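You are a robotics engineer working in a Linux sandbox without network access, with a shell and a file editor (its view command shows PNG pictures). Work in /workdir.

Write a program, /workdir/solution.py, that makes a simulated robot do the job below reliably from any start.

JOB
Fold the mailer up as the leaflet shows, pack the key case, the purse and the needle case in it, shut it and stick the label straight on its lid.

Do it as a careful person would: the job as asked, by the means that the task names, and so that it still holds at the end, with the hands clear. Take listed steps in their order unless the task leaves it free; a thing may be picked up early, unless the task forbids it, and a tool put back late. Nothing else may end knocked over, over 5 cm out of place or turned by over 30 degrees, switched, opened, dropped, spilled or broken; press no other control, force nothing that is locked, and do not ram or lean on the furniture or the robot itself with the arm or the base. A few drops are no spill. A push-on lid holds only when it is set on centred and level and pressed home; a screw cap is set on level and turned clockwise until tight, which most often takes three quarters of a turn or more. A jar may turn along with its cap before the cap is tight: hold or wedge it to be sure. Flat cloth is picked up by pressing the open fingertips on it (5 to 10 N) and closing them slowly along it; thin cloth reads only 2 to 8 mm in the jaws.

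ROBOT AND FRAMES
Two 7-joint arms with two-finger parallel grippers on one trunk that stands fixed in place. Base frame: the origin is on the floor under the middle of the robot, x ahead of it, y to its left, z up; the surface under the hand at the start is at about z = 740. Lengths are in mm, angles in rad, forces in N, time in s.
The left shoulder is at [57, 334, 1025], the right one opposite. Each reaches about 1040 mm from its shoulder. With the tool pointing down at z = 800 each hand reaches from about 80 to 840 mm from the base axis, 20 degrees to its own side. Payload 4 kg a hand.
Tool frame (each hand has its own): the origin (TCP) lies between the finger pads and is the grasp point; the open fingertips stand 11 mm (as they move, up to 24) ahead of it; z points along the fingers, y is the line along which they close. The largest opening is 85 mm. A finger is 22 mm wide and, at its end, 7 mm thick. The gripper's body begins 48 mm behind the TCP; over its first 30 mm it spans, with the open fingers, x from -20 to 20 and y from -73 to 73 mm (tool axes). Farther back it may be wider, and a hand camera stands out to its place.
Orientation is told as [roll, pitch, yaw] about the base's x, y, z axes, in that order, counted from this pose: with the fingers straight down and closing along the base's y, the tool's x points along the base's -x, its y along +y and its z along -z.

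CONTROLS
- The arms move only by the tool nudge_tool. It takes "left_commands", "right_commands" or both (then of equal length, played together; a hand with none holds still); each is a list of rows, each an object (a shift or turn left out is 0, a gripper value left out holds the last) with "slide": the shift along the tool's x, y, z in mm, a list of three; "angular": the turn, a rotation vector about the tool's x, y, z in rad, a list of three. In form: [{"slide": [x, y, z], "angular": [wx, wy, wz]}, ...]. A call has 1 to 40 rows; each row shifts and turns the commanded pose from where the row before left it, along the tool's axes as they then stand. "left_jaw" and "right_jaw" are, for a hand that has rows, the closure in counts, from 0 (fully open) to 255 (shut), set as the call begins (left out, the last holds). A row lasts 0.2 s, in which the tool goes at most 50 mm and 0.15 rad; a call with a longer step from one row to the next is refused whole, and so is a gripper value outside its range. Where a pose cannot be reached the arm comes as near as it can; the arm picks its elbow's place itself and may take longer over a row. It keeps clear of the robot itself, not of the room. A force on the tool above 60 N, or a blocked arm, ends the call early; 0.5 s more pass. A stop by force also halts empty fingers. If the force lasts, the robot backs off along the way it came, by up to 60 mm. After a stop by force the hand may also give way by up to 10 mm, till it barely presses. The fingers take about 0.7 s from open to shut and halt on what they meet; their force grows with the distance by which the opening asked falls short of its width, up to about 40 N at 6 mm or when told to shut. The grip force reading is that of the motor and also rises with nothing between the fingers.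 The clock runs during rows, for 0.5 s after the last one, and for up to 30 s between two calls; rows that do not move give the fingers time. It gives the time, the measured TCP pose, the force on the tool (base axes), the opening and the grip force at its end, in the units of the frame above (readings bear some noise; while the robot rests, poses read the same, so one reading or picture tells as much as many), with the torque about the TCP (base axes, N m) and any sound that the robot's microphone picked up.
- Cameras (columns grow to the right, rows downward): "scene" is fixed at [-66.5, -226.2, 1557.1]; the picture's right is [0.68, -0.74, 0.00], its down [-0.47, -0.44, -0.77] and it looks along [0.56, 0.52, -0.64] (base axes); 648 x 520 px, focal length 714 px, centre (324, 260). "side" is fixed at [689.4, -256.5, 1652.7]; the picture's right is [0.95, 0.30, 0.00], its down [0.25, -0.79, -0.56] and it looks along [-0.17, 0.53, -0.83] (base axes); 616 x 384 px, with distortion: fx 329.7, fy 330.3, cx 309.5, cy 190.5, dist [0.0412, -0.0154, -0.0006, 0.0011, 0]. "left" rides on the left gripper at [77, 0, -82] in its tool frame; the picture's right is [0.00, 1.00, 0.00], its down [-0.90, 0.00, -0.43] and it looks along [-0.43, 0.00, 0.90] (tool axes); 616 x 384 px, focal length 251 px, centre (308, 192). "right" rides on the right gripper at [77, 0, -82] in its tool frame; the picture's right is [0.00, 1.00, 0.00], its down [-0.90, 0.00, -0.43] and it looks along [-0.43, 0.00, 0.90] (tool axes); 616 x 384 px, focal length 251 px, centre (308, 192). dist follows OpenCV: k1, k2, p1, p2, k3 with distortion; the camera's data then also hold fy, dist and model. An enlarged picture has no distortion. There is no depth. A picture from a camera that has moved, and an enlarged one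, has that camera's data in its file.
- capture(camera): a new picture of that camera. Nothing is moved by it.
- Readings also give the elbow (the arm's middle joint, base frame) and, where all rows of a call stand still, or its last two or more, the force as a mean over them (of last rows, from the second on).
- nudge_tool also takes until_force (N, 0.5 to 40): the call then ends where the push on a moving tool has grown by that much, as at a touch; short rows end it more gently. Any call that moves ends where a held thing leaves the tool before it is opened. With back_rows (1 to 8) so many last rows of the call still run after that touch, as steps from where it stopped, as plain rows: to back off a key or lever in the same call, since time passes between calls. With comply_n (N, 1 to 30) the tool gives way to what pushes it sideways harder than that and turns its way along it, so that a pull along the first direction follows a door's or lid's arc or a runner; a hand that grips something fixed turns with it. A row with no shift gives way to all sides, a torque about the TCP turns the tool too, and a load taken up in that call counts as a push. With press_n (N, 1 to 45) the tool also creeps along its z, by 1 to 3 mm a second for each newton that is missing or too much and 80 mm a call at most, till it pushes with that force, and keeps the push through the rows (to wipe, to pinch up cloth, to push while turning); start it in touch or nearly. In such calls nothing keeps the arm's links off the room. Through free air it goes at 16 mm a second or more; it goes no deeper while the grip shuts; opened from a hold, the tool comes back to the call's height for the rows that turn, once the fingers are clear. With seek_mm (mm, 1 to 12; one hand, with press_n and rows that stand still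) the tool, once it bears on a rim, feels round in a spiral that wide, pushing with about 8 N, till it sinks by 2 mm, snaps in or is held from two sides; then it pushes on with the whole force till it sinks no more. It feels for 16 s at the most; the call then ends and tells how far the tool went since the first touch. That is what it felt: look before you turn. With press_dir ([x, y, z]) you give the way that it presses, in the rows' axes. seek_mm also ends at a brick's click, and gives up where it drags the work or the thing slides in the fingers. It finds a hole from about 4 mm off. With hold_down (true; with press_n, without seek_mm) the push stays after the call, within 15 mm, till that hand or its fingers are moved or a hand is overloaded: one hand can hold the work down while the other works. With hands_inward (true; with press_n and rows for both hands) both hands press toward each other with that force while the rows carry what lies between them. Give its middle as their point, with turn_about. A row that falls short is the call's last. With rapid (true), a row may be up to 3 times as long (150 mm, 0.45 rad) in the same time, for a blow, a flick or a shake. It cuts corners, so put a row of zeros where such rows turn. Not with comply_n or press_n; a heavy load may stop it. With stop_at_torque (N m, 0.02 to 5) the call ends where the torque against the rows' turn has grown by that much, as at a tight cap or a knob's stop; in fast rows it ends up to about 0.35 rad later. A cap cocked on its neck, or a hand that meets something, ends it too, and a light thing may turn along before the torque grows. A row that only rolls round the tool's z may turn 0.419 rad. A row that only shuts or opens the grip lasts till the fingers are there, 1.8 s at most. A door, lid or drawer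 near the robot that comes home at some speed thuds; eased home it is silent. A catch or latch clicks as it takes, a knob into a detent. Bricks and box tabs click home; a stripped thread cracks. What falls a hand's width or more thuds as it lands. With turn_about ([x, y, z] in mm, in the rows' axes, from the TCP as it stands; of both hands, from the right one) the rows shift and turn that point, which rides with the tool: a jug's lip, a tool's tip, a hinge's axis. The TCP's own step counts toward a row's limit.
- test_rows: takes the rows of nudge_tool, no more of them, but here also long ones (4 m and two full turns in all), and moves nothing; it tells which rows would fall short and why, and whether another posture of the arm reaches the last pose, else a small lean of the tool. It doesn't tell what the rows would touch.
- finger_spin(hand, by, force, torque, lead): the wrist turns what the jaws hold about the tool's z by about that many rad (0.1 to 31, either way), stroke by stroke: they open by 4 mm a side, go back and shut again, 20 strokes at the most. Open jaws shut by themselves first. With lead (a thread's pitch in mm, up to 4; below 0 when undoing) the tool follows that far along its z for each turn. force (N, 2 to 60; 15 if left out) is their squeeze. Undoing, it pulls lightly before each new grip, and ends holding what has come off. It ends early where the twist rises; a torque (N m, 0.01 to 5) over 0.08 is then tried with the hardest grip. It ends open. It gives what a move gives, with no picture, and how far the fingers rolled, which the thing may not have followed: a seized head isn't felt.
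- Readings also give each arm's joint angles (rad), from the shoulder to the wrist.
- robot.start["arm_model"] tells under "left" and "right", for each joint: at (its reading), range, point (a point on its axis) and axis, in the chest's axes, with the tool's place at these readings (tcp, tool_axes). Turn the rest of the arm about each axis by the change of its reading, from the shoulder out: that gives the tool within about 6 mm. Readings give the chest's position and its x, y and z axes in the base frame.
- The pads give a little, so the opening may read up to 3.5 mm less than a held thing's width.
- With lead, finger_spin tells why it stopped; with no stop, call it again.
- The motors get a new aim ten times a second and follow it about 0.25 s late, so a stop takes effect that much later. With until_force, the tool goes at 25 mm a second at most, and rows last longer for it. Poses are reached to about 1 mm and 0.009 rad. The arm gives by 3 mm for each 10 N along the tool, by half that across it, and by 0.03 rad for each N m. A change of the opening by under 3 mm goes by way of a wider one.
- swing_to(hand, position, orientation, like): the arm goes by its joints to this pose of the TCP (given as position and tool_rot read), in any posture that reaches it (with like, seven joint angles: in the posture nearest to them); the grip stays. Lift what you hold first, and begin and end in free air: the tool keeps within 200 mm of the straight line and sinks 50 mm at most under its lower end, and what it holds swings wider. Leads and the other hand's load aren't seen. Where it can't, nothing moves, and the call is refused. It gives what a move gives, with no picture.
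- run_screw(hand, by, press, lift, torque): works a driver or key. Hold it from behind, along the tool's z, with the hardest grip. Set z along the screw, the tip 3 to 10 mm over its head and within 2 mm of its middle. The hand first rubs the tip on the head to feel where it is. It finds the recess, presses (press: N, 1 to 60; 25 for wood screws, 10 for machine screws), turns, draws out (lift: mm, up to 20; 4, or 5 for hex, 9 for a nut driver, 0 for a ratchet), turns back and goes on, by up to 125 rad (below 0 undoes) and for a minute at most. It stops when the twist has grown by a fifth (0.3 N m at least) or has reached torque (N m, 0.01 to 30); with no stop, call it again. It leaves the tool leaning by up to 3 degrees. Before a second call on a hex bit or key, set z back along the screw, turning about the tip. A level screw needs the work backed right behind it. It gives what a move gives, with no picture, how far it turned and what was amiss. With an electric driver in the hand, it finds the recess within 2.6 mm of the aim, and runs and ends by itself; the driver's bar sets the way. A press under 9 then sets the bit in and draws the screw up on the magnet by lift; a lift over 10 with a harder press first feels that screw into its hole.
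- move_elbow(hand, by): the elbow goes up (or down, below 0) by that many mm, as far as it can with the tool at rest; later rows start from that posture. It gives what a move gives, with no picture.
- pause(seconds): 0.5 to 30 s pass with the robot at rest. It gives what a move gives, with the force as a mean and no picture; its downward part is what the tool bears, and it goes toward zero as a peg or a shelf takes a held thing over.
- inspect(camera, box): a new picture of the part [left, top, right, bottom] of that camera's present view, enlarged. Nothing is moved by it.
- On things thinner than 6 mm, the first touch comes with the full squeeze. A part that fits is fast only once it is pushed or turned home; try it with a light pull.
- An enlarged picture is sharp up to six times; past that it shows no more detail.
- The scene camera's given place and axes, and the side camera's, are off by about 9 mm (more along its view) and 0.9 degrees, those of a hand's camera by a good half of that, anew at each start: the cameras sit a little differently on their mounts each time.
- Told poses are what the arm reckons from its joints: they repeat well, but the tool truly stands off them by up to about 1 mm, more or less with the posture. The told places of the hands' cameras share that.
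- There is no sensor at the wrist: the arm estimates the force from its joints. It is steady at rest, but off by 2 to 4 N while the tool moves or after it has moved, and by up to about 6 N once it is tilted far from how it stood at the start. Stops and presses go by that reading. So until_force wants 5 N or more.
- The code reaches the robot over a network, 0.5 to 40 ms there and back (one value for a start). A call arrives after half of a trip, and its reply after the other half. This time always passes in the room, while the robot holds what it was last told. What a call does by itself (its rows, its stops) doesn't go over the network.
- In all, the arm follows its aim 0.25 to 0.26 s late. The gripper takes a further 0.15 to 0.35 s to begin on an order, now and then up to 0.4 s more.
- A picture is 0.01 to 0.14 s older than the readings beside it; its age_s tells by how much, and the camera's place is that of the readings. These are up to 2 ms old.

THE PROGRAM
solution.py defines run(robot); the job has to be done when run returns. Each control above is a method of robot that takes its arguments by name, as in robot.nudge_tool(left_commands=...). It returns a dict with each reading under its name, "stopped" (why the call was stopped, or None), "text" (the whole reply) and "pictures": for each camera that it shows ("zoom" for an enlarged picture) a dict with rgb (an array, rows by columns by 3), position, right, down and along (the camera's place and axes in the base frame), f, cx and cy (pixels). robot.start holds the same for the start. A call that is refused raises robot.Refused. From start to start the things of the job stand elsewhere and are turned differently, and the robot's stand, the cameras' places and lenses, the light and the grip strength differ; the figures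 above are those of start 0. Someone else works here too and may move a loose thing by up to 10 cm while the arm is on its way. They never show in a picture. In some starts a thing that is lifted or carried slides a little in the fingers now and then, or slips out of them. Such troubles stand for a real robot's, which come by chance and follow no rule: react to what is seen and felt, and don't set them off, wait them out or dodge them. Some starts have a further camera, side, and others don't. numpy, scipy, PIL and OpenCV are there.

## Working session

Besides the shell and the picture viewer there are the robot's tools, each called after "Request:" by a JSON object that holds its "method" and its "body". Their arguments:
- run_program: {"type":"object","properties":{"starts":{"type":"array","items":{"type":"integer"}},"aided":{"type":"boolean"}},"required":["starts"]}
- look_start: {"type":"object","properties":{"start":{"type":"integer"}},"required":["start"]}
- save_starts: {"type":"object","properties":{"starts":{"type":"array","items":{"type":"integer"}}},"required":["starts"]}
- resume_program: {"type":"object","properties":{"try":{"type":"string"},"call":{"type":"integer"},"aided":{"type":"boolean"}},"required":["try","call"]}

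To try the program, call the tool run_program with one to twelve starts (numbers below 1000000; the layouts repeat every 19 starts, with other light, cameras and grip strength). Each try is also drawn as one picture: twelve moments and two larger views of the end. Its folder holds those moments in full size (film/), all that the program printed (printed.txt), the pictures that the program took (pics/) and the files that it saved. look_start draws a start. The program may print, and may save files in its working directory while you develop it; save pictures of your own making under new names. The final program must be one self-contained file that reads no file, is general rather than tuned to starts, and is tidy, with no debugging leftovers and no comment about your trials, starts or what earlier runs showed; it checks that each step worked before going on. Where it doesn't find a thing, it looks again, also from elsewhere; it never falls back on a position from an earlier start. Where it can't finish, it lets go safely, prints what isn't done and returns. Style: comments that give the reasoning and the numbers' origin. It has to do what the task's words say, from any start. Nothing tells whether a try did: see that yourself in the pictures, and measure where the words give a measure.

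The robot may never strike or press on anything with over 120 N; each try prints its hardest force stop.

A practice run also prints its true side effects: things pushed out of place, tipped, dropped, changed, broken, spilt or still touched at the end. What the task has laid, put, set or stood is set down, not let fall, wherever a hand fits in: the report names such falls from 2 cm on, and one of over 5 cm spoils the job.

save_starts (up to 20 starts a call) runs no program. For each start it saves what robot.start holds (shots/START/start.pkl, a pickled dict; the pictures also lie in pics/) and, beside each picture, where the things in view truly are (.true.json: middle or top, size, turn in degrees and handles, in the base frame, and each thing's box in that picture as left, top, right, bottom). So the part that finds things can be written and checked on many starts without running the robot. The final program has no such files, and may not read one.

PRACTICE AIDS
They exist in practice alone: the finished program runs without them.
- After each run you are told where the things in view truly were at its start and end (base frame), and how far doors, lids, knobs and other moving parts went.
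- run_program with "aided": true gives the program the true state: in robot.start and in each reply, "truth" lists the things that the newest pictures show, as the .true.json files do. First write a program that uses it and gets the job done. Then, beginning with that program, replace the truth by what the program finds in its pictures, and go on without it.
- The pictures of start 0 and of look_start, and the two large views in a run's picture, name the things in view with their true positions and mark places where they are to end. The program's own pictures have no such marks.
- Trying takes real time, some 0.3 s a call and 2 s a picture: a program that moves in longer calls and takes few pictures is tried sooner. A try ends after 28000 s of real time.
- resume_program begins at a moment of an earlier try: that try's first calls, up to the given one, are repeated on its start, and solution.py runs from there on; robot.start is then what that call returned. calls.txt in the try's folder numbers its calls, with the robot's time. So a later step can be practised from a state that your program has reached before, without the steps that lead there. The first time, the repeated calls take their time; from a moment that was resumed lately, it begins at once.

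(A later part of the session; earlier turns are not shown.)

```bash
cd /workdir && ls && wc -l src/*.py dev/*.py
```

```text
__pycache__
dev
pics
runs
shots
solution.py
src
start0
tmp
   224 src/a_motion.py
   160 src/b_model.py
   337 src/c_vision.py
   129 src/d_plan.py
   111 src/e_poses.py
   617 src/f_job.py
    53 dev/aid.py
    56 dev/chk.py
   262 dev/core.py
     6 dev/dry.py
     8 dev/ed.py
    85 dev/kin.py
    23 dev/lib.py
    92 dev/lib0.py
    26 dev/model.py
     9 dev/mont.py
    20 dev/ortho.py
    39 dev/paths.py
   433 dev/steps.py
    77 dev/sweep.py
   166 dev/tail.py
    24 dev/tops.py
  2957 total
```

```bash
cd /workdir && cat src/a_motion.py src/b_model.py
```

```text
import re

import cv2
import numpy as np
from scipy.spatial.transform import Rotation

HANDS = ('left', 'right')
SIDE = {'left': -1, 'right': 1}
SHOULDER = {'left': np.array([57., 334]), 'right': np.array([57., -334])}
TIP = 24.0            # the shut fingertips stand this far ahead of the TCP
CARD = 3.0            # thickness of the board; its creases lie at half of that


class Failed(Exception):
    """A step that could not be done."""


def attempts(failure, count=3):
    """Counts the tries of a step; a loop over them that is never left early fails."""
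    yield from range(count)
    raise Failed(failure)


def sind(a):
    return np.sin(np.radians(a))


def cosd(a):
    return np.cos(np.radians(a))


def vec(*a):
    return np.array(a, float)


def unit(v):
    return np.asarray(v, float) / np.linalg.norm(v)


def dot(a, b):
    return (a * b).sum(-1)


def wrap(a, period=360.0):
    return (a + period / 2) % period - period / 2


def turn(rotvec):
    return cv2.Rodrigues(np.asarray(rotvec, float))[0]


def turn_z(a):
    return turn([0, 0, np.radians(a)])


# A pose is six numbers: where the shut fingertips are (x, y, z), how many degrees the hand
# leans from upright toward x and toward y, and the bearing of the tool's x (the camera's side).
# Poses are blended number by number, so the wrist always turns the way that is meant.

def axes_of(pose):
    return turn(np.radians([-pose[4], pose[3], 0])) @ turn_z(pose[5]) @ np.diag([1., -1, -1])


def tcp_of(pose):
    return pose[:3] - TIP * axes_of(pose)[:, 2]


def pose_from(tcp, axes, near_spin):
    up = -axes[:, 2]
    lean = up[:2] / max(np.hypot(*up[:2]), 1e-9) * np.degrees(np.arccos(np.clip(up[2], -1, 1)))
    x = turn(np.radians([lean[1], -lean[0], 0])) @ axes[:, 0]
    spin = near_spin + wrap(np.degrees(np.arctan2(x[1], x[0])) - near_spin)
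    return np.r_[tcp + TIP * axes[:, 2], lean, spin]


def shortening(opening):
    """How much farther back the fingertips stand than when shut: 13 mm when wide open."""
    return 13 * (opening / 85) ** 2.2


def raised(pose, dz):
    return pose + vec(0, 0, dz, 0, 0, 0)


def swung(pose, pivot, degrees):
    """The pose turned about a point by a rotation vector."""
    rotation = turn(np.radians(degrees))
    return pose_from(pivot + rotation @ (tcp_of(pose) - pivot), rotation @ axes_of(pose), pose[5])


# Corners of the shut fingers' end, from the tip, in tool axes: the pads and their backing.
TIP_CORNERS = np.array([[sx * x, sy * y, z] for x, y, z in ((11, 6.3, 0), (7, 12.5, -6.5))
                        for sx in (-1, 1) for sy in (-1, 1)])


def touching(point, normal, hold, pads_only=False):
    """The pose in which the fingers' foremost corner along `normal` lies at `point`.

    `hold` is (lean, lean, spin). Across the normal, level, the fingers stay centred on the point.
    """
    corners = (TIP_CORNERS[:4] if pads_only else TIP_CORNERS) @ axes_of(np.r_[0, 0, 0, hold]).T
    depth = corners @ unit(normal)
    weight = np.exp((depth - depth.max()) / 0.5)
    offset = weight @ corners / weight.sum()
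    offset += unit(normal) * (depth.max() - offset @ unit(normal))
    across = np.cross(normal, [0, 0, 1])
    if np.linalg.norm(across) > 1e-3:
        offset -= unit(across) * (offset @ unit(across))
    else:
        offset[:2] = 0
    return np.r_[point - offset, hold]


class Arms:
    """Both arms: turns lists of poses into the rows of nudge_tool."""

    def __init__(self, robot):
        self.robot = robot
        self.reading = robot.start
        self.heard = []
        self.aim = {hand: self.pose(hand, 90.0) for hand in HANDS}

    def note(self, reply):
        if 'left_position' in reply:
            self.reading = reply
        self.heard += re.findall(r'[^\n]*(?:click|thud|crack|sound)[^\n]*', reply['text'])
        return reply

    def pose(self, hand, near_spin=None):
        axes = Rotation.from_euler('xyz', self.reading[hand + '_tool_rot']).as_matrix() @ np.diag([-1., 1, -1])
        return pose_from(np.array(self.reading[hand + '_position'], float), axes,
                         self.aim[hand][5] if near_spin is None else near_spin)

    def force(self, hand):
        return np.array(self.reading[hand + '_contact_force'], float)

    def width(self, hand):
        return self.reading[hand + '_grip_width']

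    def rows(self, paths, speed, spin_rate):
        """Rows for hands that pass their n-th poses together, and the pose that each row heads for."""
        at = {hand: self.aim[hand] for hand in paths}
        rows, legs = {hand: [] for hand in paths}, []
        for leg in range(max(map(len, paths.values()))):
            goal = {hand: path[min(leg, len(path) - 1)] for hand, path in paths.items()}
            seconds = 0.0
            for hand in paths:
                change = np.abs(goal[hand] - at[hand])
                # A row turns 0.15 rad at most (43 degrees a second), a pure roll 0.419 rad.
                rate = spin_rate or (115.0 if change[:5].max() < 1e-6 else 42.0)
                seconds = max(seconds, np.linalg.norm(tcp_of(goal[hand]) - tcp_of(at[hand])) / speed,
                              (np.hypot(*change[3:5]) + change[5]) / rate)
            count = max(1, int(np.ceil(seconds / 0.2 - 1e-6)))     # a row lasts 0.2 s
            for hand in paths:
                steps = np.linspace(at[hand], goal[hand], count + 1)
                for a, b in zip(steps, steps[1:]):
                    axes = axes_of(a)
                    rows[hand].append({'slide': (axes.T @ (tcp_of(b) - tcp_of(a))).tolist(),
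                                       'angular': Rotation.from_matrix(axes.T @ axes_of(b)).as_rotvec().tolist()})
            at, legs = goal, legs + [leg] * count
        return rows, legs

    def move(self, paths, speed=200.0, spin_rate=None, jaws=None, wait=0, loaded=False, **options):
        """Moves hands along {hand: [poses]}; jaws is {hand: opening in mm}.

        The arm is soft, so under load (`loaded`) the aim, not the reading, is where the next
        move starts from. Returns why the move was stopped, or None.
        """
        paths = {hand: [np.asarray(p, float) for p in path] for hand, path in paths.items()}
        for hand, opening in (jaws or {}).items():
            options[hand + '_jaw'] = int(np.clip(round((85.3 - opening) / 0.336), 0, 255)) if opening else 255
        while True:
            rows, legs = self.rows(paths, speed, spin_rate)
            for hand in rows:
                rows[hand] += [{'slide': [0, 0, 0]}] * wait
            for first in range(0, len(legs) + wait, 40):
                reply = self.note(self.robot.nudge_tool(
                    **{hand + '_commands': r[first:first + 40] for hand, r in rows.items()}, **options))
                stopped = reply['stopped'] or ('out of reach' if 'short by' in reply['text'] else None)
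                if stopped:
                    break
            for hand, path in paths.items():
                self.aim[hand] = path[-1]
                now = self.pose(hand)
                adrift = np.linalg.norm(now[:3] - path[-1][:3]) > 1.5 or np.abs(now[3:] - path[-1][3:]).max() > 0.8
                if stopped or 'press_n' in options or (adrift and not loaded):
                    self.aim[hand] = now
            if not (stopped and 'left the tool' in stopped):
                return stopped
            # Card that merely lay against both fingers counts as held; carry on from that row.
            row = re.search(r'row (\d+)', stopped)
            leg = legs[min(first + int(row[1]) - 1, len(legs) - 1)] if row else legs[-1]
            paths = {hand: path[min(leg, len(path) - 1):] for hand, path in paths.items()}

    def go(self, paths, **options):
        """A move that has to get through."""
        stopped = self.move(paths, **options)
        if stopped:
            raise Failed('a move was stopped: ' + stopped[:90])

    def wait(self, seconds):
        self.note(self.robot.pause(seconds=seconds))

    def flipped(self, hand):
        """Whether the wrist has gone through its straight position; it then soon meets a joint's limit."""
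        joints = self.reading[hand + '_joint angles']
        return joints[5] < 0 or abs(joints[4]) > 1.5

    def swing(self, hand, pose):
        """Goes to a pose by the joints, ending with the elbow up and the wrist not flipped."""
        x, y = pose[:2] - SHOULDER[hand]
        bearing, s = np.arctan2(y, x), SIDE[hand]
        like = [s * bearing, 0.5, 0, 1.4, 0, 1.2, s * wrap(np.radians(pose[5]) - bearing, 2 * np.pi)]
        angles = Rotation.from_matrix(axes_of(pose) @ np.diag([-1., 1, -1])).as_euler('xyz')
        reply = self.note(self.robot.swing_to(hand=hand, position=tcp_of(pose).tolist(),
                                              orientation=angles.tolist(), like=[float(q) for q in like]))
        self.aim[hand] = self.pose(hand, pose[5])
        if reply['stopped']:
            raise Failed('a move was stopped: ' + reply['stopped'][:90])

    def press(self, hand, newtons, direction=(0, 0, -1), path=None, wait=3, **options):
        way = axes_of(self.aim[hand]).T @ unit(direction)
        return self.move({hand: path or [self.aim[hand]]}, wait=wait, press_n=newtons,
                         press_dir=way.tolist(), **options)


# ---------------------------------------------------------------------------- the things

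def rectangle(u0, u1, v0, v1):
    return [(u0, v0), (u1, v0), (u1, v1), (u0, v1)]


TABLE = 740.0
# Length, width and height of the things to pack, the longest first.
ITEMS = {'key case': (95, 48, 17), 'purse': (76, 52, 18), 'needle case': (70, 40, 16)}
# The label lies on top of its feeder and juts out by 23 mm. Outlines are from the label's middle.
LABEL, LABEL_HEIGHT = rectangle(-46, 46, -46, 46), 75.0
FEEDER, FEEDER_ROOM = rectangle(-60, 60, -23, 96), rectangle(-80, 80, -60, 116)


def item_outline(name, margin=0):
    u, v = vec(*ITEMS[name][:2]) / 2 + margin
    return rectangle(-u, u, -v, v)


def both_sides(points):
    return points + [(-u, v) for u, v in points[::-1]]


# The blank, measured flat: u to the right and v toward the lid, from the middle of the bottom.
# Each panel: the panel it hangs on, a point of its crease, the way it points, its outline.
PANELS = {
    'bottom': (None, None, None, both_sides([(98.2, -61.4), (98.2, 61.4)])),
    'front': ('bottom', (0, -61.4), (0, -1), both_sides(
        [(0.1, -119.5), (7.8, -122.7), (11, -130.5), (95, -130.5), (95, -61.4)])),
    'back': ('bottom', (0, 61.4), (0, 1), both_sides([(95, 61.4), (95, 130.2)])),
    'lid': ('back', (0, 130.2), (0, 1), both_sides([(87, 130.2), (87, 249.6)])),
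    'flap': ('lid', (0, 249.6), (0, 1), both_sides(
        [(82.5, 249.6), (82.5, 289), (79.5, 300), (71.5, 308.5), (60, 311.5)])),
}
EAR = [(95, 65), (148.5, 65), (152.5, 69), (152.5, 113.5), (127.5, 127), (95, 128.3)]
SIDE_PANELS = {
    'outer': ('bottom', 98.2, [(98.2, -63.5), (167.3, -63.5), (167.3, 63.5), (98.2, 63.5)]),
    'top': ('outer', 167.3, [(167.3, -59.5), (174.1, -59.5), (174.1, 59.5), (167.3, 59.5)]),
    'inner': ('top', 174.1, [(174.1, -59.5), (242, -56.5), (242, -44), (245, -44), (245, -22), (242, -22),
                             (242, 22), (245, 22), (245, 44), (242, 44), (242, 56.5), (174.1, 59.5)]),
    'front ear': ('front', 95, [(u, -v) for u, v in EAR[::-1]]),
    'back ear': ('back', 95, EAR),
    'wing': ('lid', 87, [(87, 132), (103, 136), (125, 151), (140, 167), (149, 184), (149, 224), (87, 246)]),
}
OTHER = {'left': 'right', 'right': 'left'}
END = {'front': -1, 'back': 1}
PANELS.update({
    f'{side} {name}': (parent if parent in PANELS else f'{side} {parent}', (s * crease, 0), (s, 0),
                       [(s * u, v) for u, v in outline][::s])
    for side, s in SIDE.items() for name, (parent, crease, outline) in SIDE_PANELS.items()})
BLANK = [panel[3] for panel in PANELS.values()]


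def panel_frames(angles):
    """For each panel, the turn and shift that take its flat outline to its folded place."""
    frames = {'bottom': (np.eye(3), vec(0, 0, CARD / 2))}
    for name, (parent, point, way, _) in PANELS.items():
        if parent:
            fold = turn(np.radians(angles.get(name, 0.0)) * vec(way[1], -way[0], 0))
            axes, shift = frames[parent]
            point = vec(*point, 0)
            frames[name] = axes @ fold, shift + axes @ (point - fold @ point)
    return frames


def along_outline(outline, spacing):
    """Points along an anticlockwise outline, and the outward direction at each."""
    corners = np.array([(u, v, 0) for u, v in outline], float)
    points, outward = [], []
    for a, b in zip(corners, np.roll(corners, -1, 0)):
        count = int(round(np.linalg.norm(b - a) / spacing))
        points += [a + (b - a) * (i + 0.5) / count for i in range(count)]
        outward += [np.cross(unit(b - a), [0, 0, 1])] * count
    return np.array(points), np.array(outward)


def flat_map():
    """The number of the panel at each mm of the flat blank, -1 beside it; the middle is at 320, 320."""
    numbers = np.full((640, 640), -1, np.int16)
    for k, outline in enumerate(BLANK):
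        cv2.fillPoly(numbers, [np.int32((np.array(outline) + 320) * 16)], k, shift=4)
    return numbers


FLAT_MAP = flat_map()
RIMS = [along_outline(outline, 6) for outline in BLANK]
RIM_PANEL = np.concatenate([np.full(len(points), k) for k, (points, _) in enumerate(RIMS)])
RIM_POINTS, RIM_OUTWARD = (np.vstack(part) for part in zip(*RIMS))


class Place:
    """A level frame: a point and a turn about the upright, in degrees."""

    def __init__(self, x, y, yaw, z=TABLE):
        self.centre, self.yaw = vec(x, y, z), float(yaw)

    def way(self, direction):
        return np.asarray(direction, float) @ turn_z(self.yaw).T

    def point(self, points):
        return self.centre + self.way(points)

    def local(self, points):
        return (points - self.centre) @ turn_z(self.yaw)

    def out(self, pose):
        """A pose in this frame, given in the robot's."""
        pose = np.asarray(pose, float)
        return np.r_[self.point(pose[:3]), self.way([*pose[3:5], 0])[:2], pose[5] + self.yaw]

    def into(self, pose):
        return np.r_[self.local(pose[:3]), (vec(*pose[3:5], 0) @ turn_z(self.yaw))[:2], pose[5] - self.yaw]


class Mailer(Place):
    """Where the mailer is believed to lie and how far each crease is folded, in degrees."""

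    def __init__(self, x, y, yaw):
        super().__init__(x, y, yaw)
        self.angles = {name: 0.0 for name in PANELS if name != 'bottom'}

    def frames(self):
        axes, shifts = (np.array(part) for part in zip(*panel_frames(self.angles).values()))
        return turn_z(self.yaw) @ axes, self.point(shifts)

    def rim(self):
        """Points along the panels' edges and creases, in the robot's frame."""
        axes, shifts = self.frames()
        return np.einsum('nij,nj->ni', axes[RIM_PANEL], RIM_POINTS) + shifts[RIM_PANEL]

    def first_met(self, eye, points):
        """The number of the first panel on the sight line through each point, -1 for none."""
        nearest, met = np.full(len(points), np.inf), np.full(len(points), -1)
        for k, (axes, shift) in enumerate(zip(*self.frames())):
            start, rays = (eye - shift) @ axes, (points - eye) @ axes
            reach = -start[2] / np.where(rays[:, 2] == 0, 1e-9, rays[:, 2])
            u, v = np.clip(start[:2] + reach[:, None] * rays[:, :2] + 320.5, 0, 639).astype(int).T
            hit = (reach > 0) & (reach < nearest) & (FLAT_MAP[v, u] == k)
            nearest[hit], met[hit] = reach[hit], k
        return met

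    def seen_edges(self, eye):
        """The rim points that show as edges from `eye`.

        Gives their numbers, the shift from the middle of the board to its outline, the
        direction across each edge, and whether more card lies behind it.
        """
        axes, points = self.frames()[0], self.rim()
        normal, outward = axes[RIM_PANEL, :, 2], np.einsum('nij,nj->ni', axes[RIM_PANEL], RIM_OUTWARD)
        across = np.cross(points - eye, np.cross(normal, outward))
        size = np.linalg.norm(across, axis=1)
        across *= (np.where(dot(across, outward) < 0, -1, 1) / size)[:, None]
        distance = np.linalg.norm(points - eye, axis=1)
        behind = self.first_met(eye, points + across * (2.5 + 0.01 * distance)[:, None])
        alike = (behind >= 0) & (np.abs(dot(axes[behind, :, 2], normal)) > cosd(20))
        shown = (self.first_met(eye, points - 2 * outward) == RIM_PANEL) & ~alike & (size > 0.4 * distance)
        shift = normal * (np.sign(dot(normal, across)) * CARD / 2)[:, None]
        return np.flatnonzero(shown), shift[shown], across[shown], behind[shown] >= 0
```

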